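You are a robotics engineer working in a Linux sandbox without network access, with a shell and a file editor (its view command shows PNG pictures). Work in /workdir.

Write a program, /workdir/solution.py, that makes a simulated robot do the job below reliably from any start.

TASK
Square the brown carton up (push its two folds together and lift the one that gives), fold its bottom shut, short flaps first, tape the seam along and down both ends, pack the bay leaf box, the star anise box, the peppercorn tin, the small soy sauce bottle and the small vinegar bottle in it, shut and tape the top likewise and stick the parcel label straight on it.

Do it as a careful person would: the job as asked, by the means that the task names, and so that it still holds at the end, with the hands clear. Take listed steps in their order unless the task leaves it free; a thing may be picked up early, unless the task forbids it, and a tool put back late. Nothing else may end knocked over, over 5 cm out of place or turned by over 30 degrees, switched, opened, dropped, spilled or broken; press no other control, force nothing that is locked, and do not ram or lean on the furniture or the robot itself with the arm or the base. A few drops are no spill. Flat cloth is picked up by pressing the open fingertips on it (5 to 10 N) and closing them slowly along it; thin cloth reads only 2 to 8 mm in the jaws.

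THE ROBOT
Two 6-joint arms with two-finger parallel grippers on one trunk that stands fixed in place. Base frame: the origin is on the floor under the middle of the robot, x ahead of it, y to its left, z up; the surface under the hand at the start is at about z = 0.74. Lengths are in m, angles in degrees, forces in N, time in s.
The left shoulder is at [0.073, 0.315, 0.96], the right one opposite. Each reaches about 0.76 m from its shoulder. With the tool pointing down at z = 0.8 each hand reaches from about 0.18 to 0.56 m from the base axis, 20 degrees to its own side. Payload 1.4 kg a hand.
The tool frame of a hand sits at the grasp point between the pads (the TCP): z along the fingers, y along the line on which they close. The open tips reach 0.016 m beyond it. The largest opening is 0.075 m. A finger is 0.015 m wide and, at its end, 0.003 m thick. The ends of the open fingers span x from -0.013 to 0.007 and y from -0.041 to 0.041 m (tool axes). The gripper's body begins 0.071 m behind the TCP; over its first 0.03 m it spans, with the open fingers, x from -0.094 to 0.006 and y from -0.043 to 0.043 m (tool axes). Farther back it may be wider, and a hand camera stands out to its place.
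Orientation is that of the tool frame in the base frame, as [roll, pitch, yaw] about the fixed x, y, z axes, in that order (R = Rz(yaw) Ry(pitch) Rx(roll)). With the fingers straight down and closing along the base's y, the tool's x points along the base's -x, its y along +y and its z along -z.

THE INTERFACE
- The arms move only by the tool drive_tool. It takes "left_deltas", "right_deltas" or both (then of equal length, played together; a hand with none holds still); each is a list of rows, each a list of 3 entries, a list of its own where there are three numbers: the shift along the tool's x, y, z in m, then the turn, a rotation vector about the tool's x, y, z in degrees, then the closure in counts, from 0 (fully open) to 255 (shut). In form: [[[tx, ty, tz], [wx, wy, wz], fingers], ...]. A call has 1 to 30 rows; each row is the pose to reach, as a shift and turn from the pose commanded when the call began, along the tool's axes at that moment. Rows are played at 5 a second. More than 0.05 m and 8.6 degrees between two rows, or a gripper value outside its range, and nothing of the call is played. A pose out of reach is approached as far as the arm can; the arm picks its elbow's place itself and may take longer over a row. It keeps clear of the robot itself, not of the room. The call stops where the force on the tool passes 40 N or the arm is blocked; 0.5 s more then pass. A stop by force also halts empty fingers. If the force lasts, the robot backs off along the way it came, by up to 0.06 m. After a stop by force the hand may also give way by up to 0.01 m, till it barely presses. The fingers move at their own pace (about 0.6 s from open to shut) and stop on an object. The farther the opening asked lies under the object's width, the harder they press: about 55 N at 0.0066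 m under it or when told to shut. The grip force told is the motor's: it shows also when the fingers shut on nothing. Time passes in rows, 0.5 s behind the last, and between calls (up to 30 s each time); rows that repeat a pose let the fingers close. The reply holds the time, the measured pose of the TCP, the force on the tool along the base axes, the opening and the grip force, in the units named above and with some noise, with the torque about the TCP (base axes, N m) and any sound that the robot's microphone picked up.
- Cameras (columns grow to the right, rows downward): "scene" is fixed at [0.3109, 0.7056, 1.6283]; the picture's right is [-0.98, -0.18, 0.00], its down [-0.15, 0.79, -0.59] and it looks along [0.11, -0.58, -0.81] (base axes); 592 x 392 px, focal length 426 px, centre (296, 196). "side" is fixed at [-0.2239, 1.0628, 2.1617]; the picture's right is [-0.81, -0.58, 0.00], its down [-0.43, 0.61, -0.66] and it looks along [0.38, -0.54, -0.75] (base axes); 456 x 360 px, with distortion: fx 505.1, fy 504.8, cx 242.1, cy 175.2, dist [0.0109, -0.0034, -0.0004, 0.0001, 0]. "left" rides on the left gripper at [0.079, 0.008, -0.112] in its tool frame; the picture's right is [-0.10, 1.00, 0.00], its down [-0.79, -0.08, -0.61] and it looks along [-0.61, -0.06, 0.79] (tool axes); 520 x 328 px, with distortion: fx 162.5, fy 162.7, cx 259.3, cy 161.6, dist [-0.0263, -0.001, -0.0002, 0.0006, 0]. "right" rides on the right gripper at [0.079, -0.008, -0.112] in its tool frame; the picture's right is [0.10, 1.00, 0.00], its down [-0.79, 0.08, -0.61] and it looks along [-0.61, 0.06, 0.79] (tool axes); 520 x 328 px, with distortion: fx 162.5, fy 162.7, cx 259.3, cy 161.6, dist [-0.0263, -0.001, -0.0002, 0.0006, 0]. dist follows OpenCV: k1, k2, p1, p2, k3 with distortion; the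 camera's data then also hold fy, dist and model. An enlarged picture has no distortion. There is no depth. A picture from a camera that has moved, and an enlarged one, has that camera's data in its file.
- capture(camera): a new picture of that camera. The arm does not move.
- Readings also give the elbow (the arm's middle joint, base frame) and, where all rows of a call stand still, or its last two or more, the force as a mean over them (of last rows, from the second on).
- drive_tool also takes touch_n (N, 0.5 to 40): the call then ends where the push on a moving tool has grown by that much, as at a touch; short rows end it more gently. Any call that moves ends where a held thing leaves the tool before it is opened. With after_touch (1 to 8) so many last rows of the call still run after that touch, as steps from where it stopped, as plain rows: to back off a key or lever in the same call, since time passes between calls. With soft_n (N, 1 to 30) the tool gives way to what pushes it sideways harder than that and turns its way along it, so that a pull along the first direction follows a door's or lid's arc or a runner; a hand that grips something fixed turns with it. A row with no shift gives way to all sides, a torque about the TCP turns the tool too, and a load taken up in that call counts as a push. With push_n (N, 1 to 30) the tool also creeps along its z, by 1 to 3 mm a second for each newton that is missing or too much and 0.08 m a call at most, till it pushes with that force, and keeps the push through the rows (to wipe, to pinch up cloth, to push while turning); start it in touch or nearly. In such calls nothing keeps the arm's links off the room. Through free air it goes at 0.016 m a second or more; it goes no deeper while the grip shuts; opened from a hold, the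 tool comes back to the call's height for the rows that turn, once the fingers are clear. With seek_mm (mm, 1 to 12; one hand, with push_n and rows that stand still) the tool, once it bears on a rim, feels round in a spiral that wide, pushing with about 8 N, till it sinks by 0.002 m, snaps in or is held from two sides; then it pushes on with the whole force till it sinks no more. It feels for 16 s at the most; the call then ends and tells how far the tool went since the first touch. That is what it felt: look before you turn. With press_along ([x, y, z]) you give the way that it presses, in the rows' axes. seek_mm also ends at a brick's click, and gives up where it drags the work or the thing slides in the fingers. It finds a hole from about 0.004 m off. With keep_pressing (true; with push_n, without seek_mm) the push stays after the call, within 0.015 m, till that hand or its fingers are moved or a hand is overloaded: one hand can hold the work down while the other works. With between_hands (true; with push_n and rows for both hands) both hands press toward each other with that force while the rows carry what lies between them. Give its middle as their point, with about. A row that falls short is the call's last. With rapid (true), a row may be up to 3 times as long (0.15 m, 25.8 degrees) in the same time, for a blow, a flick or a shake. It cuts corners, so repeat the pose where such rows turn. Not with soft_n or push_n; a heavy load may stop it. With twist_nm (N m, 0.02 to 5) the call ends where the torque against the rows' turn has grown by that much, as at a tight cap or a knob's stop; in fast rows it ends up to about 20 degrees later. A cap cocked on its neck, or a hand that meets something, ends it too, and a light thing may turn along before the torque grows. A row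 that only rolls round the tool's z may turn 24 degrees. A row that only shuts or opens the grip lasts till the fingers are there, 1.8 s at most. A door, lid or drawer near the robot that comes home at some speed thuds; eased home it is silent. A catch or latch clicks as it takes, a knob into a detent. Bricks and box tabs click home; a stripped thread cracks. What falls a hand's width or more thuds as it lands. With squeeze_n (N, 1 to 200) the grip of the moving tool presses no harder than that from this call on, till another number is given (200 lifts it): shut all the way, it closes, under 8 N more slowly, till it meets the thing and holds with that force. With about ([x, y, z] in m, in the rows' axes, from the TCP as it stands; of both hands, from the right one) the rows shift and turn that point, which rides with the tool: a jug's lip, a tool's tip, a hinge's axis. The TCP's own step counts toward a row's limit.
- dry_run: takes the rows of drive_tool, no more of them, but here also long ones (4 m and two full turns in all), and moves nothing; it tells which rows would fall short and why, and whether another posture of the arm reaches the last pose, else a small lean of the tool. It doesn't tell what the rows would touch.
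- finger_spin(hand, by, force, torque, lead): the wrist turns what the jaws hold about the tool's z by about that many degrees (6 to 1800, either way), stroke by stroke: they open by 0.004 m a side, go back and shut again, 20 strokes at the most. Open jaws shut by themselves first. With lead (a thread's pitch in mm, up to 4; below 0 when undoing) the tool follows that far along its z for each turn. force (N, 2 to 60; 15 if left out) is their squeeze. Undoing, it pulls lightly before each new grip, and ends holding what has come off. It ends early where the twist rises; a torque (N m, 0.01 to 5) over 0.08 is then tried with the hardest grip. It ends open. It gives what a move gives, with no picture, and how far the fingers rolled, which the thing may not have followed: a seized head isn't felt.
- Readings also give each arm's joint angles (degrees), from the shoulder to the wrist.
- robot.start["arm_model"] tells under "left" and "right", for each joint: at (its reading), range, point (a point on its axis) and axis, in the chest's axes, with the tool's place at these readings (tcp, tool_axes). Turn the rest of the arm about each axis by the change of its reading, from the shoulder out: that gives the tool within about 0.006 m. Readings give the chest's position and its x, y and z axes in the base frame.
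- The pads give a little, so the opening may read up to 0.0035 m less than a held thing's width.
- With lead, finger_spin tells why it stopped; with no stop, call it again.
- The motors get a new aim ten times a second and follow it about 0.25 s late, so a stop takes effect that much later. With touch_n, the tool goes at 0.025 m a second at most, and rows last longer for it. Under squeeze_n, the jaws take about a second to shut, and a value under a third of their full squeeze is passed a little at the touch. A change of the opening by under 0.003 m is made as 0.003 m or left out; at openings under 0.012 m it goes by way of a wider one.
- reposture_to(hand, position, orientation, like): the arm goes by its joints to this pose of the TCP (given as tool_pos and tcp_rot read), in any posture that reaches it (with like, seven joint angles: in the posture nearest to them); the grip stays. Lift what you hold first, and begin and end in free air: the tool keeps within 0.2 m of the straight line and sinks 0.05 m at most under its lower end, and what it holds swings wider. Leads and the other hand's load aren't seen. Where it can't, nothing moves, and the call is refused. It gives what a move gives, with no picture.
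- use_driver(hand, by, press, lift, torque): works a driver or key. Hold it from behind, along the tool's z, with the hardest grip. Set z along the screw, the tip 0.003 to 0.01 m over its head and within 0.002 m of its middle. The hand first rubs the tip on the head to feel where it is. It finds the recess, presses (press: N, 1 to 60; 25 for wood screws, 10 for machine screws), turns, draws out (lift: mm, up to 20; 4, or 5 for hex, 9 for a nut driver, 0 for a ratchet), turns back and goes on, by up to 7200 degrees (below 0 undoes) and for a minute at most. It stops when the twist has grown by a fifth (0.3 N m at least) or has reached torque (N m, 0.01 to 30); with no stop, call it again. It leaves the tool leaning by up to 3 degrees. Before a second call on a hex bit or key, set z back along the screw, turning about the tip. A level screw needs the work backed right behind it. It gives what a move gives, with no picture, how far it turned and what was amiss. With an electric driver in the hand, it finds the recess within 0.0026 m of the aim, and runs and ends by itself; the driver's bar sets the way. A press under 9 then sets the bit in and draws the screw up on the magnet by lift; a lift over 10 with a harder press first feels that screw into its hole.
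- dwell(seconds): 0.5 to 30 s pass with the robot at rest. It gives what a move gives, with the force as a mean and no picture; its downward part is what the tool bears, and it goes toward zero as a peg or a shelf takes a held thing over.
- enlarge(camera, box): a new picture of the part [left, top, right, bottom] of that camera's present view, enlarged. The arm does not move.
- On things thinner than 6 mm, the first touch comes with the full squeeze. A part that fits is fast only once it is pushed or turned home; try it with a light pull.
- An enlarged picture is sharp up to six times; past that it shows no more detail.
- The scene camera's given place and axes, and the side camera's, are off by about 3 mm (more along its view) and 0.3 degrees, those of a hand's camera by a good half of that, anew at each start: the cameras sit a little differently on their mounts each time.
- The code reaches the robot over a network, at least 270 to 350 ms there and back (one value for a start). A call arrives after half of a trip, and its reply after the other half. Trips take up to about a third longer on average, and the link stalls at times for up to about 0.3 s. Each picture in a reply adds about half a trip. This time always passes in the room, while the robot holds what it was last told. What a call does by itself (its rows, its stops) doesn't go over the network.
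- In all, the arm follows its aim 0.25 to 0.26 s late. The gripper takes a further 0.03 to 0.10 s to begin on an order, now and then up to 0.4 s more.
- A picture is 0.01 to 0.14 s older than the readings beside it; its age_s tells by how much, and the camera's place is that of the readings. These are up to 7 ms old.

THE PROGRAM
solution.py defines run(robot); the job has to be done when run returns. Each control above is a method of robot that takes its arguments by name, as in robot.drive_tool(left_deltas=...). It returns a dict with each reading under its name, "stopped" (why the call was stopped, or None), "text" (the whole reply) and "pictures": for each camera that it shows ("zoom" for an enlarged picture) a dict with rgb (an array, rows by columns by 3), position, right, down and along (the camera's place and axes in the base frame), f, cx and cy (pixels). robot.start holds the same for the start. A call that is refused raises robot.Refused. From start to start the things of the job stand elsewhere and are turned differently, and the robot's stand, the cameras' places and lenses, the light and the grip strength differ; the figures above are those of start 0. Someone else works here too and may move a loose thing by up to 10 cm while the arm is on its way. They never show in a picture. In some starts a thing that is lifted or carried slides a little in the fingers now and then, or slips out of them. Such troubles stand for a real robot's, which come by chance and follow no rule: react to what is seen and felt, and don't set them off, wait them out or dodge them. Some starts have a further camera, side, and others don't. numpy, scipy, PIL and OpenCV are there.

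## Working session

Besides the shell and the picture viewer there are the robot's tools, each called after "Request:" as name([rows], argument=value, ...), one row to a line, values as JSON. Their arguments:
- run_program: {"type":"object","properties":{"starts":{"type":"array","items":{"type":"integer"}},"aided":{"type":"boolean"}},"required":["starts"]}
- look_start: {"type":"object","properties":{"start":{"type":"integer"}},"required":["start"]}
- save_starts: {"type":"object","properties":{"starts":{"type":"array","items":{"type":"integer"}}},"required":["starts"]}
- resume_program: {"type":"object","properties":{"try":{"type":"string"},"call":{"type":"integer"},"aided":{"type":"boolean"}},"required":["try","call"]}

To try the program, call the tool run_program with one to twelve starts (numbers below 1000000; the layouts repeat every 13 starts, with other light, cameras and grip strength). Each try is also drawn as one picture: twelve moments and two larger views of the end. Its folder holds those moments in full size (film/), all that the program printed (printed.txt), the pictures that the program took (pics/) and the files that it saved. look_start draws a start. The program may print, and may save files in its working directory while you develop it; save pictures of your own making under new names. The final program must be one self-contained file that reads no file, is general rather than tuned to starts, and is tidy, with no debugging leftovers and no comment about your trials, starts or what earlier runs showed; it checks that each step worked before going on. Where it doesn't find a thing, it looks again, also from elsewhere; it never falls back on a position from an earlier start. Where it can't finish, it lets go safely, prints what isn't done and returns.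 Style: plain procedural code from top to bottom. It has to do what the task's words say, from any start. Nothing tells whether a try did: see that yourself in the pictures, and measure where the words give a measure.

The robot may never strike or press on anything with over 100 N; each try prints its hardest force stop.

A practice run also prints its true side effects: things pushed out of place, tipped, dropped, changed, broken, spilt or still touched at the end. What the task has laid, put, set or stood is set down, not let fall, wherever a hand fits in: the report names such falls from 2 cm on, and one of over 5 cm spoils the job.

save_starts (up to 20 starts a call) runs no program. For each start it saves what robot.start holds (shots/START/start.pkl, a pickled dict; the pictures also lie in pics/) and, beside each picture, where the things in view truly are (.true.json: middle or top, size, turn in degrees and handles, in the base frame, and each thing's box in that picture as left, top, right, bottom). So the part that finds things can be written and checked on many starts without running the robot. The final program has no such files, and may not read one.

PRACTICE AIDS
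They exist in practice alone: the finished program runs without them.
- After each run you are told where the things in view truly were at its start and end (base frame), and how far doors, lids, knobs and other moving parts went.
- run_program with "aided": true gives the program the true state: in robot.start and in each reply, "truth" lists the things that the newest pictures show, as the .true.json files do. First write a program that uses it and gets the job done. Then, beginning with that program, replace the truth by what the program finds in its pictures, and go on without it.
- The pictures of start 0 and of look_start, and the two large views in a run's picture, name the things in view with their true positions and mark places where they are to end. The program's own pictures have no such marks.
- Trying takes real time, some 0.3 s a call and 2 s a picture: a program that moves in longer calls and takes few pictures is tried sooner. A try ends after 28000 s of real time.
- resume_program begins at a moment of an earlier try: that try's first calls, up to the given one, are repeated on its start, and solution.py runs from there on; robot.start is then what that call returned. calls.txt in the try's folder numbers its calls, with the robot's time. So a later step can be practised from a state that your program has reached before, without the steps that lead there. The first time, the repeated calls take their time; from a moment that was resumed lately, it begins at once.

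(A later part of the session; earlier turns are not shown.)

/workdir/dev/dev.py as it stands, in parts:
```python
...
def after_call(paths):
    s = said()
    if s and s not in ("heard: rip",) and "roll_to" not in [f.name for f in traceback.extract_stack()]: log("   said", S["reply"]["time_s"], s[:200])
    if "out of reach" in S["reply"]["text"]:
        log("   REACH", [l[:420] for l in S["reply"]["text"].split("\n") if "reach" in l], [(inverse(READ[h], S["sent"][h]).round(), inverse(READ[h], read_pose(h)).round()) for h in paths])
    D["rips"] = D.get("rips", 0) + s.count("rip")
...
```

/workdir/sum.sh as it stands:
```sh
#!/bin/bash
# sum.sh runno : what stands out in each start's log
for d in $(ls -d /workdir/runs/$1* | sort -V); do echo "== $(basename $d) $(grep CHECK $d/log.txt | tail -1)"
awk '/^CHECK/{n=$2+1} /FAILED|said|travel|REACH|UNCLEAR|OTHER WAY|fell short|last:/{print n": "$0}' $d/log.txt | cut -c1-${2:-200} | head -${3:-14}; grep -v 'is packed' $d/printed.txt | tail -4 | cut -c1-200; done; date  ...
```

```bash
cd /workdir; ./sum.sh 098
```

```text
== 098_start41 CHECK 1 lay the tape gun ready t=132.8 cpu=34 02:59 463MB
2: said 205.1 stops so far: 1, the hardest at 40 N stopped in row 18 (left hand): the force on the tool passed its limit at 40 N (the readings are from after the stop); the commanded pose is now the m
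2: FAILED the arm stopped in row 18 (left hand): the force on the tool passed its limit at 40 N (the readings are from after the stop); the commanded pose is now the measured one [' File "solution.py"
2: last: ['left_joint angles: [8.4, 44.4, 0.0, 98.8, 14.0, 73.4, 16.1]', 'right_joint angles: [6.2, 32.3, 0.0, 100.3, 15.4, 40.2, 29.2]', "left joints allow a turn about the tool's z of: [140.0, -100.
2: said 209.3 stops so far: 1, the hardest at 40 N
2: said 210.9 stops so far: 1, the hardest at 40 N
2: said 213.4 stops so far: 1, the hardest at 40 N
2: said 216.9 stops so far: 1, the hardest at 40 N
2: said 218.0 stops so far: 1, the hardest at 40 N
2: said 219.4 stops so far: 1, the hardest at 40 N
2: said 222.0 stops so far: 1, the hardest at 40 N
2: said 226.0 stops so far: 1, the hardest at 40 N
2: said 229.9 stops so far: 1, the hardest at 40 N
2: said 233.4 stops so far: 1, the hardest at 40 N
2: said 244.2 stops so far: 1, the hardest at 40 N
Could not square the carton up: the arm stopped in row 18 (left hand): the force on the tool passed its limit at 40 N (the readings are from after the stop); the commanded pose is now the measured one
Could not square the carton up: the carton is not to be seen.
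Not done: square the carton up; stand the carton on its top flaps; fold its bottom flaps; tape its bottom; turn it over; pack the goods; fold its top flaps; tape its top; move it off the tape gun's pl
== 098_start42 CHECK 0 look at the table t=93.0 cpu=32 02:57 463MB
1: said 113.3 stops so far: 1, the hardest at 40 N stopped in row 3 (right hand): the force on the tool passed its limit at 40 N (the readings are from after the stop); the commanded pose is now the m
1: FAILED the arm stopped in row 3 (right hand): the force on the tool passed its limit at 40 N (the readings are from after the stop); the commanded pose is now the measured one [' lay_gun(G)', ' Fil
1: last: ['left_joint angles: [-9.6, -24.8, 0.0, 119.7, 62.3, 85.5, -7.3]', 'right_joint angles: [-14.9, 49.2, 0.0, 69.8, 59.9, 57.1, -76.9]', "right joints allow a turn about the tool's z of: [200.0,
1: said 117.0 stops so far: 1, the hardest at 40 N
1: said 118.2 stops so far: 1, the hardest at 40 N
1: said 119.2 stops so far: 1, the hardest at 40 N
1: said 120.6 stops so far: 1, the hardest at 40 N
1: said 123.5 stops so far: 1, the hardest at 40 N
1: said 129.4 stops so far: 1, the hardest at 40 N
1: said 134.0 stops so far: 1, the hardest at 40 N
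1: said 140.5 stops so far: 1, the hardest at 40 N
1: said 145.5 stops so far: 1, the hardest at 40 N
1: travel right room -0.92 4
1: said 158.9 stops so far: 1, the hardest at 40 N
Could not lay the tape gun ready: the arm stopped in row 3 (right hand): the force on the tool passed its limit at 40 N (the readings are from after the stop); the commanded pose is now the measured o
Could not lay the tape gun ready: the arm stopped in row 3 (right hand): the force on the tool passed its limit at 46 N (the readings are from after the stop); the commanded pose is now the measured o
Not done: lay the tape gun ready; square the carton up; stand the carton on its top flaps; fold its bottom flaps; tape its bottom; turn it over; pack the goods; fold its top flaps; tape its top; move 
== 098_start43 CHECK 4 fold its bottom flaps t=593.8 cpu=61 03:12 456MB
5: said 629.6 stops so far: 1 stopped in row 4 (left hand): the arm was blocked (hand on something outside); the commanded pose is now the measured one
5: FAILED the arm stopped in row 4 (left hand): the arm was blocked (hand on something outside); the commanded pose is now the measured one [' miss = servo({"left": effort(B @ on_roof(above), -force *
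5: last: ['left_joint angles: [47.9, 17.1, 0.0, 105.2, 2.9, 84.5, -3.2]', 'right_joint angles: [-75.2, 33.8, 0.0, 104.3, 41.2, 82.6, 84.3]', "left joints allow a turn about the tool's z of: [110.0, -1
5: said 633.6 stops so far: 1
5: said 635.1 stops so far: 1
5: said 637.7 stops so far: 1
5: said 642.2 stops so far: 1
5: said 643.2 stops so far: 1
5: said 645.4 stops so far: 1
5: said 647.1 stops so far: 1
5: said 648.6 stops so far: 1
5: said 649.7 stops so far: 1
5: said 651.3 stops so far: 1
5: said 652.8 stops so far: 1
Could not tape its bottom: the arm stopped in row 4 (left hand): the arm was blocked (hand on something outside); the commanded pose is now the measured one.
Could not tape its bottom: the arm stopped in row 3 (right hand): the arm was blocked (hand on something outside); the commanded pose is now the measured one.
Not done: tape its bottom; turn it over; pack the goods; fold its top flaps; tape its top; move it off the tape gun's place; lay the label on it; press the label on; put the tape gun back.
== 098_start44 CHECK 1 lay the tape gun ready t=124.9 cpu=34 02:58 465MB
2: said 194.9 stops so far: 1, the hardest at 40 N stopped in row 19 (left hand): the force on the tool passed its limit at 40 N (the readings are from after the stop); the commanded pose is now the m
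2: FAILED the arm stopped in row 19 (left hand): the force on the tool passed its limit at 40 N (the readings are from after the stop); the commanded pose is now the measured one [' File "solution.py"
2: last: ['left_joint angles: [19.8, 35.9, 0.0, 115.5, 5.2, 74.9, 22.1]', 'right_joint angles: [-3.5, 3.5, 0.0, 139.9, 2.9, 38.2, 28.3]', "left joints allow a turn about the tool's z of: [140.0, -90.0
2: said 199.0 stops so far: 1, the hardest at 40 N
2: said 200.4 stops so far: 1, the hardest at 40 N
2: said 203.0 stops so far: 1, the hardest at 40 N
2: said 206.4 stops so far: 1, the hardest at 40 N
2: said 207.5 stops so far: 1, the hardest at 40 N
2: said 209.1 stops so far: 1, the hardest at 40 N
2: said 211.7 stops so far: 1, the hardest at 40 N
2: said 215.3 stops so far: 1, the hardest at 40 N
2: said 218.5 stops so far: 1, the hardest at 40 N
2: said 222.4 stops so far: 1, the hardest at 40 N
2: said 230.8 stops so far: 1, the hardest at 40 N
Could not square the carton up: the arm stopped in row 19 (left hand): the force on the tool passed its limit at 40 N (the readings are from after the stop); the commanded pose is now the measured one
Could not square the carton up: the carton is not to be seen.
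Not done: square the carton up; stand the carton on its top flaps; fold its bottom flaps; tape its bottom; turn it over; pack the goods; fold its top flaps; tape its top; move it off the tape gun's pl
== 098_start45 CHECK 1 lay the tape gun ready t=123.2 cpu=35 02:59 465MB
2: said 273.2 stops so far: 1, the hardest at 40 N stopped in row 22 (left hand): the force on the tool passed its limit at 40 N (the readings are from after the stop); the commanded pose is now the m
2: FAILED the arm stopped in row 22 (left hand): the force on the tool passed its limit at 40 N (the readings are from after the stop); the commanded pose is now the measured one [' File "solution.py"
2: last: ['left_joint angles: [11.1, 35.8, 0.0, 127.9, -11.5, 56.1, 30.4]', 'right_joint angles: [7.7, 16.3, 0.0, 124.2, 3.8, 39.4, 31.8]', "left joints allow a turn about the tool's z of: [150.0, -90
2: said 277.1 stops so far: 1, the hardest at 40 N
2: said 278.6 stops so far: 1, the hardest at 40 N
2: said 281.0 stops so far: 1, the hardest at 40 N
2: said 284.4 stops so far: 1, the hardest at 40 N
2: said 285.5 stops so far: 1, the hardest at 40 N
2: said 286.9 stops so far: 1, the hardest at 40 N
2: said 289.4 stops so far: 1, the hardest at 40 N
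2: said 293.1 stops so far: 1, the hardest at 40 N
2: said 296.7 stops so far: 1, the hardest at 40 N
2: said 300.3 stops so far: 1, the hardest at 40 N
2: said 308.4 stops so far: 1, the hardest at 40 N
Could not square the carton up: the arm stopped in row 22 (left hand): the force on the tool passed its limit at 40 N (the readings are from after the stop); the commanded pose is now the measured one
Could not square the carton up: the carton is not to be seen.
Not done: square the carton up; stand the carton on its top flaps; fold its bottom flaps; tape its bottom; turn it over; pack the goods; fold its top flaps; tape its top; move it off the tape gun's pl
== 098_start46 CHECK 0 look at the table t=101.5 cpu=37 02:58 464MB
1: said 119.8 stops so far: 1, the hardest at 52 N stopped in row 4 (right hand): the force on the tool passed its limit at 52 N (the readings are from after the stop); the commanded pose is now the m
1: FAILED the arm stopped in row 4 (right hand): the force on the tool passed its limit at 52 N (the readings are from after the stop); the commanded pose is now the measured one [' settle("right", mo
1: last: ['left_joint angles: [-10.7, -22.5, 0.0, 118.9, 62.8, 84.6, -4.5]', 'right_joint angles: [-35.7, 56.1, 0.0, 61.6, 89.4, 71.0, -81.6]', "right joints allow a turn about the tool's z of: [0.0, 
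1: said 123.6 stops so far: 1, the hardest at 52 N
1: said 124.8 stops so far: 1, the hardest at 52 N
1: said 125.8 stops so far: 1, the hardest at 52 N
1: said 128.3 stops so far: 1, the hardest at 52 N
1: travel right room -0.72 4
1: said 142.9 stops so far: 1, the hardest at 52 N
1: said 146.3 stops so far: 1, the hardest at 52 N
1: said 147.7 stops so far: 1, the hardest at 52 N
1: said 148.7 stops so far: 1, the hardest at 52 N
1: said 150.3 stops so far: 1, the hardest at 52 N
1: said 152.6 stops so far: 1, the hardest at 52 N
Could not lay the tape gun ready: the arm stopped in row 4 (right hand): the force on the tool passed its limit at 52 N (the readings are from after the stop); the commanded pose is now the measured o
Could not lay the tape gun ready: the arm stopped in row 4 (right hand): the force on the tool passed its limit at 47 N (the readings are from after the stop); the commanded pose is now the measured o
Not done: lay the tape gun ready; square the carton up; stand the carton on its top flaps; fold its bottom flaps; tape its bottom; turn it over; pack the goods; fold its top flaps; tape its top; move 
03:20:11
```

```bash
cd /workdir; sed -i 's/    s = said()$/    s = re.sub(r"stops so far: \\d+(, the hardest at \\d+ N)? ?", "", said())/' dev/dev.py; for s in 42 46; do echo == $s; grep -v "stops so far: [0-9]*\(, the hardest at [0-9]* N\)\?$" runs/098_start$s/log.txt | cut -c1-150 | head -22; done; cat new/g_room.py
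```

```text
== 42
flaws 4592 3568 [-0. 0. -0.4 1.4 0.4 -1.9] [0.1 0.2 0.2 -3.1 -0.7 3.2] []
seen carton [0.411 0.204 0.74 ] 0 1.32 miss [1 4] 0
seen board [0.61 0.1 0.745] -90 0.61
seen gun [0.427 -0.153 0.769] -6 0.64 miss [-3 7] -6
seen label [0.677 -0.068 0.815] -75 0.59 miss [233 242] 15
seen tray [0.533 0.537 0.752] 118 0.75
seen bay leaf box [0.613 0.532 0.76 ] 118 0.79 miss [1 5] -0
seen star anise box [0.497 0.471 0.764] 119 0.71 miss [0 4] 1
seen peppercorn tin [0.424 0.525 0.772] 0 0.82 miss [1 4] -118
seen small soy sauce bottle [0.608 0.624 0.784] 0 0.72 miss [-1 4] -118
seen small vinegar bottle [0.516 0.576 0.784] 0 0.74 miss [0 5] -118
CHECK 0 look at the table t=93.0 cpu=32 02:57 463MB
parking [0.52 -0.36] 60 score 0.99 aside 0.42
carry grip 2 score 0.79
seen gun [0.428 -0.153 0.769] 1 0.62 miss [-2 7] 1
gun grip [0 -1 -2] [0.1 -0.4 0.3] 0.0218
said 113.3 stops so far: 1, the hardest at 40 N stopped in row 3 (right hand): the force on the tool passed its limit at 40 N (the readings are from a
FAILED the arm stopped in row 3 (right hand): the force on the tool passed its limit at 40 N (the readings are from after the stop); the commanded pos
last: ['left_joint angles: [-9.6, -24.8, 0.0, 119.7, 62.3, 85.5, -7.3]', 'right_joint angles: [-14.9, 49.2, 0.0, 69.8, 59.9, 57.1, -76.9]', "right joi
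parking [0.52 -0.36] 60 score 1.0 aside 0.42
carry grip 2 score 0.79
seen gun [0.549 -0.279 0.769] 81 0.1 miss [19 -1] 23
== 46
flaws 2826 1992 [0.4 -0.3 -0.2 -0.3 1.3 -5.3] [-0.1 0. -0. 1.1 0.6 -1.2] []
seen carton [0.39 0.051 0.74 ] -2 1.14 miss [2 0] -1
seen board [0.626 0.003 0.745] -100 0.74
seen gun [0.397 -0.292 0.769] 2 0.82 miss [-2 -2] 2
seen label [0.688 -0.169 0.815] -130 0.57 miss [267 299] -49
seen tray [0.467 0.373 0.752] 179 0.86
seen bay leaf box [0.424 0.313 0.76 ] 0 0.85 miss [3 -1] 1
seen star anise box [0.424 0.442 0.764] 1 0.63 miss [1 -2] 2
seen peppercorn tin [0.507 0.481 0.772] 0 0.84 miss [1 -1] 1
seen small soy sauce bottle [0.506 0.271 0.784] 0 0.75 miss [1 -1] 1
seen small vinegar bottle [0.507 0.376 0.784] 0 0.74 miss [1 -1] 1
CHECK 0 look at the table t=101.5 cpu=37 02:58 464MB
parking [0.44 -0.52] 50 score 1.0 aside 0.43
carry grip 2 score 0.84
seen gun [0.397 -0.29 0.769] 0 0.81 miss [-2 0] 0
gun grip [-1 0 -1] [-0. -0.3 -0. ] 0.0219
said 119.8 stops so far: 1, the hardest at 52 N stopped in row 4 (right hand): the force on the tool passed its limit at 52 N (the readings are from a
FAILED the arm stopped in row 4 (right hand): the force on the tool passed its limit at 52 N (the readings are from after the stop); the commanded pos
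last: ['left_joint angles: [-10.7, -22.5, 0.0, 118.9, 62.8, 84.6, -4.5]', 'right_joint angles: [-35.7, 56.1, 0.0, 61.6, 89.4, 71.0, -81.6]', "right jo
travel right room -0.72 4
parking [0.44 -0.52] 50 score 1.0 aside 0.43
carry grip 2 score 0.84
# ---------------------------------------------------------------- the room

def room(*but):
    """Blocks that fill what stands in the room, except for the things named; a flap's name leaves out that flap."""
    things, (near, right) = S["things"], S["edges"]
    blocks = [block(pose(), [near, -1.2, 0.6], [1.2, 1.2, TABLE]), block(things["board"], [-0.212, 0, -0.1], [0.212, 0.305, 0.003]),
              block(pose(), [near + 0.1, right - 0.06, 0], [1.2, -2, 2]), block(pose(), [near + 0.1, right + 1.33, 0], [1.2, 2, 2]),
              block(things["feeder"], [-0.06, -0.028, -0.075], [0.06, 0.085, -0.001])]
    if "label" not in but and "label" in things:
        blocks.append(block(things["label"], [-0.038, -0.057, -0.002], [0.038, 0, 0]))
    if "gun" not in but and "gun" in things:
        blocks += gun_blocks(things["gun"])
    if "carton" not in but and S["upper"]:
        blocks += carton_blocks(things["carton"], S["upper"], S["lower"], but)
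    elif "carton" not in but:
        blocks.append(block(things["carton"], [-0.127, -0.26, 0], [0.127, 0.11, 0.008]))
    return blocks + [block(things[name], -good["size"] / 2, good["size"] / 2) for name, good in GOODS.items() if name in things and name not in but]


def glance(place, radius=0.2, hands=HANDS):
    """Pictures of a place from the fixed cameras and from those hands that see it."""
    pictures = [look(camera, place, radius) for camera in S["whole"]]
    for hand in hands:
        lens = here(hand) @ pose(LENS)
        if unit(place - lens[:3, 3]) @ lens[:3, :3] @ [-0.61, 0, 0.79] > 0.55:
            pictures.append(look(hand))
    return pictures


def search(name, pictures, near=None, within=0.13):
    """A thing's pose and whether it shows clearly; it is sought near a place if one is given."""
    low, high = ((0.25, -0.7), (0.8, 0.75)) if near is None else (near[:2] - within, near[:2] + within)
    if name == "carton":
        T, score = find_flat(pictures, np.maximum(low, (0.3, -0.15)), np.minimum(high, (0.66, 0.4)))
    elif name == "board":
        T, score = find(pictures, BOARD_PROBES, TABLE + 0.005, (0.52, -0.3), (0.85, 0.25), np.arange(-18, 19, 6), 0.02, BOARD)
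    elif name == "gun":
        T, score = find(pictures, GUN_PROBES, GUN_LYING, low, high, np.arange(-180, 180, 15), 0.02)
    elif name == "label":
        T, score = find(pictures, np.vstack([LABEL_PROBES, weighed(FEEDER_PROBES, 0.3)]), TABLE + 0.075, low, high, np.arange(-140, -39, 10), 0.016)
    elif name == "tray":
        T, score = find(pictures, TRAY_PROBES, TABLE + 0.012, low, high, np.arange(0, 180, 10), 0.02)
    else:
        good, turns = GOODS[name], np.arange(-180, 180, 15)
        floor = TABLE + 0.004 * (np.abs(apply(inv(S["things"]["tray"]), near)[:2]) < (0.085, 0.145)).all()
        T, score = find(pictures, good["probes"], floor + good["size"][2] / 2, low, high, [0] if good["round"] else turns, 0.008 if good["round"] else 0.012)
        if good["round"] and name in S["dropped"]:
            toppled = find(pictures, good["probes"], floor + good["size"][0] / 2, low, high, turns, 0.012, pose(NONE, rot(X, 90)))
            T, score = max((T, score), toppled, key=lambda found: found[1])
    log("  seen", name, T[:3, 3], round(yaw_of(T)), round(score, 2), true_miss(name, T))  #dbg
    return T, score > 0.4


def find_all(pictures):
    things = S["things"]
    for name in ["carton", "board", "gun", "label", "tray", *GOODS]:
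        near = things["tray"][:3, 3] if name in GOODS else None
        things[name], clear = search(name, pictures, near, 0.15)
        if not clear:
            things[name], clear = search(name, glance(things[name][:3, 3], 0.3) + pictures, near, 0.2)
        if not clear:
            raise Trouble(f"the {name} is not to be seen")
    things["feeder"] = things["label"]
    S["edges"] = table_edges(pictures)


def survey():
    open_cameras()
    pictures, rows = measure_arms()
    S.update(survey=([{key: picture[key] for key in ("camera", "given", "read")} for picture in pictures], rows), upper=None, lower=None)
    for hand in HANDS:
        travel(hand, rest_pose(hand), [block(pose(), [0.2, -1, 0.6], [1.2, 1, 0.85])])
    pictures += [look(camera, np.array([0.48, y, TABLE]), 0.22) for camera in S["whole"] for y in (-0.35, 0.0, 0.4)] + [look(hand) for hand in HANDS]
    find_all(pictures)


def lookout(hand, place, facing=UP):
    """A free pose from which a hand's camera sees a place well, from the side that the place faces."""
    T = forward(ARM[hand], np.random.default_rng(0).uniform([-55, -25, 50, -10, 30, -100], [55, 60, 140, 75, 150, 100], (6000, 6)))[0]
    to = place - T[:, :3, 3] - T[:, :3, :3] @ LENS
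    view = np.minimum((unit(to) * (T[:, :3, :3] @ [-0.2, 0, 0.98])).sum(1), 0.85) + np.minimum(-unit(to) @ facing, 0.65) - 2 * np.abs(np.linalg.norm(to, axis=1) - 0.27)
    few = np.argsort(-view)[:600]
    score = ease(hand, T[few], room(), other_arm(hand), width(hand), S["load"][hand], 0.06, 0.0)
    return T[few][(2 * np.minimum(score, 0.7) + view[few]).argmax()]


def look_again(name, hands=HANDS):
    """Finds a thing anew near where it was last seen, at need from elsewhere; tells whether it and the hands have stayed where they were."""
    before, pictures = S["things"][name], []
    for k, radius in enumerate((0.25 if name == "carton" else 0.2, 0.33, 0.25)):
        for hand in hands if k == 2 else ():
            travel(hand, lookout(hand, before[:3, 3]), room())
        pictures = pictures * (k < 2) + glance(before[:3, 3], radius, hands)
        T, clear = search(name, pictures, before[:3, 3], 0.13 if k < 2 else 0.2)
        if clear:
            S["things"][name], S["last seen in"] = T, pictures
            distance, angle = apart(before, T)
            return k < 2 and distance < 0.02 and angle < 12
    raise Trouble(f"the {name} is not to be seen")
```

View /workdir/runs/098_start42/film.png

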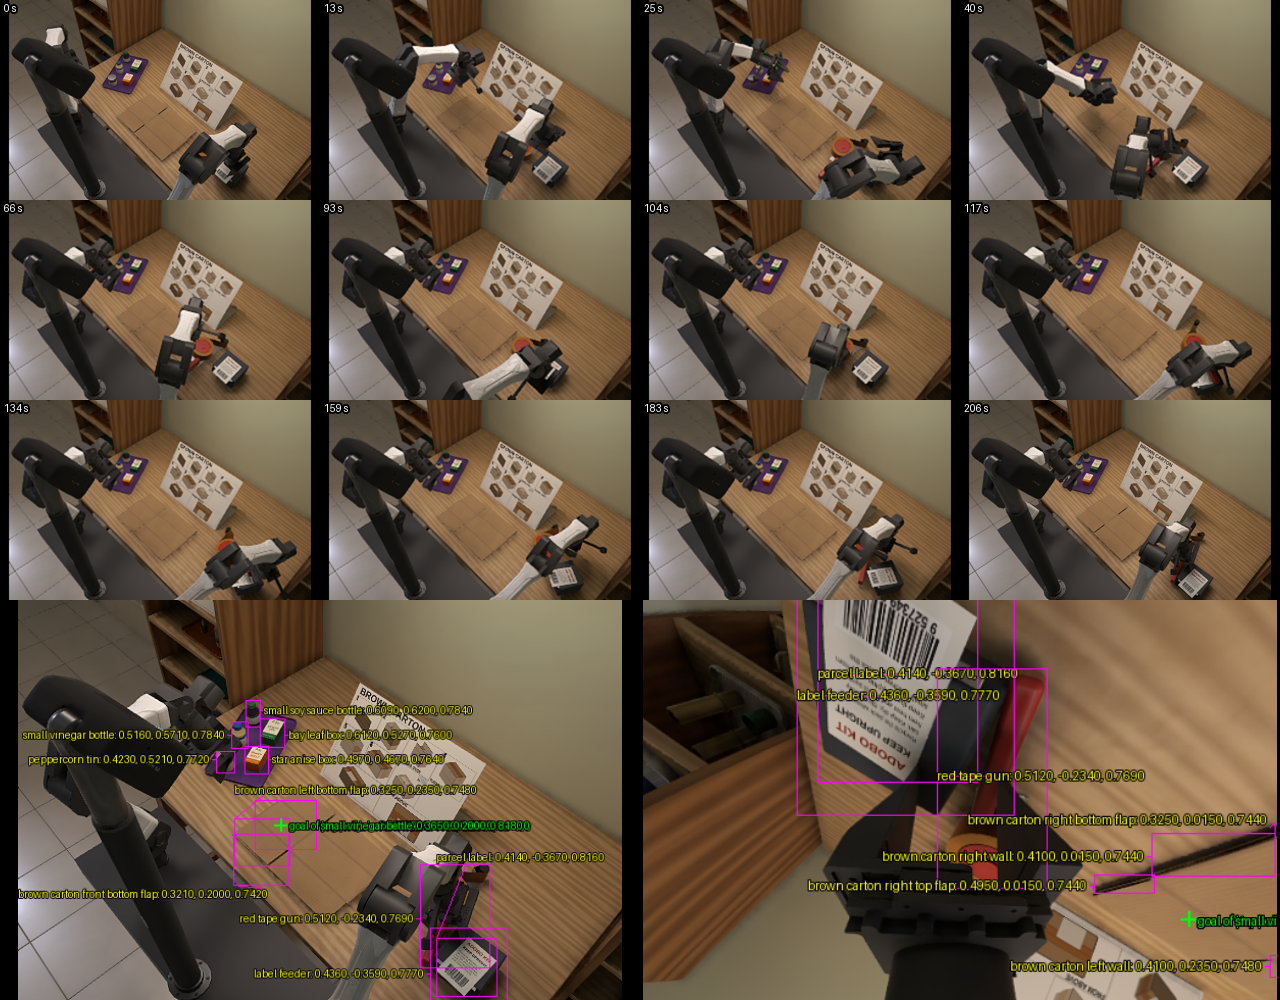

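```bash
cd /workdir; cat new/d_see.py
```

```text
# ---------------------------------------------------------------- pictures

LENS = np.array([0.079, 0.0, -0.112])


def about(point, six):
    return pose(point) @ nudge(six) @ pose(-point)


def camera_pose(picture):
    """Where the camera truly was: its given pose, put right by what is known of the arm or the stand."""
    camera, given = picture["camera"], picture["given"]
    if camera not in HANDS:
        return S["stands"][camera] @ given
    return truly(camera, picture["read"]) @ ARM[camera]["mount"] @ inv(picture["read"]) @ given


def robot_balls():
    balls = []
    for hand in HANDS:
        T = here(hand)
        q, _, links = postures(ARM[hand], T[None])
        points = forward(ARM[hand], q[0])[1]
        balls += [carried(T, hand_balls(width(hand))), np.column_stack([links[0], LINK_RADII]), beads(points[0], points[1], 0.06), beads(points[1], points[2], 0.045)]
    return np.vstack(balls)


def develop(camera, given, read, balls):
    """A picture without distortion, with its camera's true pose and, for each pixel, how far one sees before the robot is in the way."""
    rgb, f, cx, cy = np.ascontiguousarray(given["rgb"]), given["f"], given["cx"], given["cy"]
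    valid = np.ones(rgb.shape[:2], np.uint8)
    if given.get("dist") is not None:
        lens = np.array([[f, 0, cx], [0, given["fy"], cy], [0, 0, 1]])
        cx, cy, size = cx + 20, cy + 10, (rgb.shape[1] + 40, rgb.shape[0] + 20)
        maps = cv2.initUndistortRectifyMap(lens, np.array(given["dist"], float), None, np.array([[f, 0, cx], [0, f, cy], [0, 0, 1]]), size, cv2.CV_32FC1)
        rgb, valid = cv2.remap(rgb, *maps, cv2.INTER_CUBIC, borderMode=cv2.BORDER_REPLICATE), cv2.remap(valid, *maps, cv2.INTER_NEAREST)
    axes = Rot.from_matrix(np.column_stack([given["right"], given["down"], given["along"]])).as_matrix()
    picture = dict(camera=camera, rgb=rgb, f=f, centre=np.array([cx, cy]), given=pose(given["position"], axes), read=read)
    picture["T"] = camera_pose(picture)
    h, w = valid.shape
    ways = rays(picture, np.stack(np.meshgrid(np.arange(0, w, 3) + 1, np.arange(0, h, 3) + 1), -1)).astype(np.float32)
    sight = np.full(ways.shape[:2], 9.0, np.float32)
    for ball in balls:
        to = (ball[:3] - picture["T"][:3, 3]).astype(np.float32)
        if to @ to > (ball[3] + 0.03) ** 2:
            along = ways @ to
            hit = (along > 0) & (to @ to - along ** 2 < (ball[3] + 0.004) ** 2)
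            sight[hit] = np.minimum(sight[hit], along[hit])
    sight = cv2.erode(sight, np.ones((3, 3), np.uint8)).repeat(3, 0).repeat(3, 1)[:h, :w]
    picture["sight"] = sight * cv2.erode(valid, np.ones((5, 5), np.uint8), borderValue=0)
    return picture


def look(camera, middle=None, radius=0.2):
    """A new picture; a fixed camera is enlarged on a place if one is given."""
    if middle is None or camera in HANDS:
        reply = S["robot"].capture(camera=camera)
        given = reply["pictures"][camera]
    else:
        whole = S["whole"][camera]
        uv, distance = project(whole, middle)
        size = np.array(whole["size"], float)
        half = size / 2 * min(2 * whole["f"] * radius / distance / size[1], 0.99)
        uv = np.clip(uv - whole["shift"], half, size - half)
        reply = S["robot"].enlarge(camera=camera, box=[round(v) for v in np.r_[uv - half, uv + half]])
        given = reply["pictures"]["zoom"]
    picture = develop(camera, given, read_pose(camera) if camera in HANDS else None, robot_balls())
    after_look(reply, picture)  #dbg
    return picture


def project(picture, points):
    """Pixels and distances of points."""
    d = (np.asarray(points) - picture["T"][:3, 3]) @ picture["T"][:3, :3]
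    return picture["centre"] + picture["f"] * d[..., :2] / np.maximum(d[..., 2:], 1e-3), np.linalg.norm(d, axis=-1)


def rays(picture, uv):
    xy = (np.asarray(uv) - picture["centre"]) / picture["f"]
    return unit(np.concatenate([xy, np.ones_like(xy[..., :1])], -1)) @ picture["T"][:3, :3].T


def on_level(picture, uv, z):
    way, eye = rays(picture, uv), picture["T"][:3, 3]
    return eye + way * (z - eye[2]) / np.minimum(way[..., 2:], -1e-3)


def sample(image, uv, how=cv2.INTER_LINEAR):
    """An image's values at pixels; zero outside it."""
    flat = np.clip(uv.reshape(-1, 2), -9, 9999).astype(np.float32)
    padded = np.concatenate([flat, np.zeros((-len(flat) % 256 or 256, 2), np.float32)]).reshape(-1, 256, 2)
    return cv2.remap(image, padded, None, how).reshape((-1,) + image.shape[2:])[:len(flat)].reshape(uv.shape[:-1] + image.shape[2:])


def in_sight(picture, points):
    uv, distance = project(picture, points)
    return sample(picture["sight"], uv, cv2.INTER_NEAREST) > distance + 0.01


# ---------------------------------------------------------------- measuring the arms

SURVEY = [(14, 20, 89, 62, 118, 101), (-23, 34, 94, 73, 54, 70), (-21, 22, 112, 14, 24, 41), (-23, 49, 73, 75, 22, 6),
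          (42, -28, 91, 67, 107, -12), (33, 5, 131, 11, 145, -26), (38, 8, 135, 15, 153, -77), (28, 13, 101, 56, 86, -89)]
VIEWS = [aim([0, 0, -1], X)] + [aim([a, b, -0.3], -UP) for a, b in ((1, 0), (0, 1), (0, -1), (-1, 0))]
ARM_DOUBT = [0.008] * 3 + [0.05] * 3 + [0.005] * 3 + [0.007, 0.02, 0.007] + [0.0025] * 3 + [0.004] * 3
STAND_DOUBT = [0.0035] * 3 + [0.005] * 3


def landmarks(picture):
    """Directions (in the camera's axes) and descriptions of the marks in a picture, found in views that are square to the room."""
    sift = cv2.SIFT_create(contrastThreshold=0.012, edgeThreshold=12)
    grey, free = cv2.cvtColor(picture["rgb"], cv2.COLOR_RGB2GRAY), (picture["sight"] > 5).astype(np.uint8)
    f = 260 if picture["camera"] in HANDS else 330
    n = int(1.1 * f)
    grid = np.stack([*np.meshgrid(np.arange(-n, n) / f, np.arange(-n, n) / f), np.ones((2 * n, 2 * n))], -1)
    ways, looks = [], []
    for view in VIEWS:
        uv = project(picture, picture["T"][:3, 3] + grid @ view.T)[0]
        mask = cv2.erode(sample(free, uv, cv2.INTER_NEAREST), np.ones((9, 9), np.uint8))
        if mask.mean() < 0.03:
            continue
        image = sample(grey, uv, cv2.INTER_CUBIC)
        found = sorted(sift.detect(image, mask), key=lambda mark: -mark.response)[:500]
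        marks = [cv2.KeyPoint(*at, size, 0, 0, octave) for at, size, octave in {(m.pt, m.size, m.octave) for m in found if m.size > 2.2}]
        if marks:
            marks, described = sift.compute(image, marks)
            at = (np.array([mark.pt for mark in marks]) - n) / f
            ways.append(unit(np.column_stack([at, np.ones(len(at))])) @ view.T @ picture["T"][:3, :3])
            looks.append(np.sqrt(described / described.sum(1, keepdims=True)))
    return np.vstack(ways), np.vstack(looks)


def skew(a, b, base):
    """By what angle two lines of sight, from the two ends of a base, miss each other."""
    na, nb = np.cross(base, a), np.cross(base, b)
    return (na * b).sum(-1) / np.sqrt((na ** 2).sum(-1) + (nb ** 2).sum(-1) + 1e-12)


def same_marks(pictures):
    """Rows of (one picture, another, the direction of a mark in the one, its direction in the other)."""
    marks, rows = [landmarks(picture) for picture in pictures], []
    for i, j in itertools.combinations(range(len(pictures)), 2):
        (a, looks_a), (b, looks_b), A, B = marks[i], marks[j], pictures[i]["T"], pictures[j]["T"]
        base = B[:3, 3] - A[:3, 3]
        if np.linalg.norm(base) > 0.04:
            alike = looks_a @ looks_b.T
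            k = alike.argmax(1)
            second = np.where(b[k] @ b.T > 0.9997, 0, alike).max(1)
            good = (alike.argmax(0)[k] == np.arange(len(a))) & (1 - alike.max(1) < 0.56 * (1 - second))
            good &= np.abs(skew(a @ A[:3, :3].T, b[k] @ B[:3, :3].T, base)) < 0.11
            if good.sum() >= 5:
                rows += [(i, j, *a[n], *b[k[n]]) for n in np.flatnonzero(good)]
    return np.array(rows).reshape(-1, 8)


def set_flaws(flaws):
    for hand, own in zip(HANDS, flaws[:36].reshape(2, 3, 6)):
        ARM[hand].update(off=np.degrees(own[0]), seat=about(READ[hand]["point"][0], own[1]), mount=about(LENS, own[2]))
    for (camera, whole), own in zip(S["whole"].items(), flaws[36:].reshape(-1, 6)):
        S["stands"][camera] = about(whole["given"][:3, 3], own)


def tip_height(T):
    return apply(T, [[-0.013, 0, 0.016], [0.007, 0, 0.016]])[:, 2].min()


def solve_flaws(pictures, rows, touches=()):
    """Finds the joints' offsets and the seats of arms and cameras under which all the pictures agree; returns how many marks bear them out.

    Touches are (hand, pose as read, height of what the fingertips rested on)."""
    first, second = rows[:, :2].astype(int).T
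    doubt = np.array(ARM_DOUBT * 2 + STAND_DOUBT * len(S["whole"]))

    def misses(flaws):
        set_flaws(flaws)
        T = np.array([camera_pose(picture) for picture in pictures])
        A, B = T[first], T[second]
        return np.r_[skew(np.einsum("nij,nj->ni", A[:, :3, :3], rows[:, 2:5]), np.einsum("nij,nj->ni", B[:, :3, :3], rows[:, 5:]), B[:, :3, 3] - A[:, :3, 3]),
                     [tip_height(truly(hand, read)) - height for hand, read, height in touches]]

    flaws, pair = np.zeros(len(doubt)), first * len(pictures) + second
    for scale in (0.06, 0.04, 0.02, 0.012, 0.008, 0.005, 0.004, 0.004, 0.004):
        miss = misses(flaws)
        slopes = np.column_stack([(misses(flaws + step) - miss) / 1e-5 for step in 1e-5 * np.eye(len(flaws))])
        weight = 1 / (1 + (miss[:len(rows)] / scale) ** 2) ** 2
        weight = np.r_[weight / scale ** 2 / (1 + np.bincount(pair, weight)[pair] / 15), [0.001 ** -2] * len(touches)]
        flaws = flaws - np.linalg.solve(slopes.T @ (slopes * weight[:, None]) + np.diag(doubt ** -2), slopes.T @ (weight * miss) + flaws / doubt ** 2)
    good = np.abs(misses(flaws)) < 0.006
    for picture in pictures:
        picture["T"] = camera_pose(picture)
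    log("flaws", len(rows), good.sum(), np.degrees(flaws[:6]).round(1), np.degrees(flaws[18:24]).round(1), (misses(flaws)[len(rows):] * 1000).round(1))  #dbg
    return good.sum()


def open_cameras():
    S.update(stands={}, whole={})
    for camera, given in S["robot"].start["pictures"].items():
        if camera not in HANDS:
            S["stands"][camera] = pose()
            whole = develop(camera, given, None, robot_balls())
            S["whole"][camera] = dict(whole, size=given["rgb"].shape[1::-1], shift=whole["centre"] - [given["cx"], given["cy"]])


def measure_arms():
    """Looks round with both hands, high over the table, and learns where the arms truly are; returns the pictures and their marks."""
    high = [block(pose(), [0.2, -1, 0.6], [1.2, 1, 0.85]), block(pose(), [0.58, -0.35, 0.6], [1.2, 0.45, 1.06])]
    for hand in ("right", "left"):
        travel(hand, rest_pose(hand), high)
    pictures = list(S["whole"].values())
    for shift in (0, 7):
        for q in SURVEY:
            ends = {hand: forward(ARM[hand], np.add(q, [shift, -shift, 0, 0, 0, shift]))[0] for hand in HANDS}
            play({hand: way_to(hand, ends[hand], high + [block(pose(), [-0.3, 0, 0.6], [1, -SIDE[hand], 1.6])]) for hand in HANDS})
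            pictures += [look(hand) for hand in HANDS]
        rows = same_marks(pictures)
        if solve_flaws(pictures, rows) > 500:
            return pictures, rows
    raise Trouble("the pictures do not show where the arms are")
```

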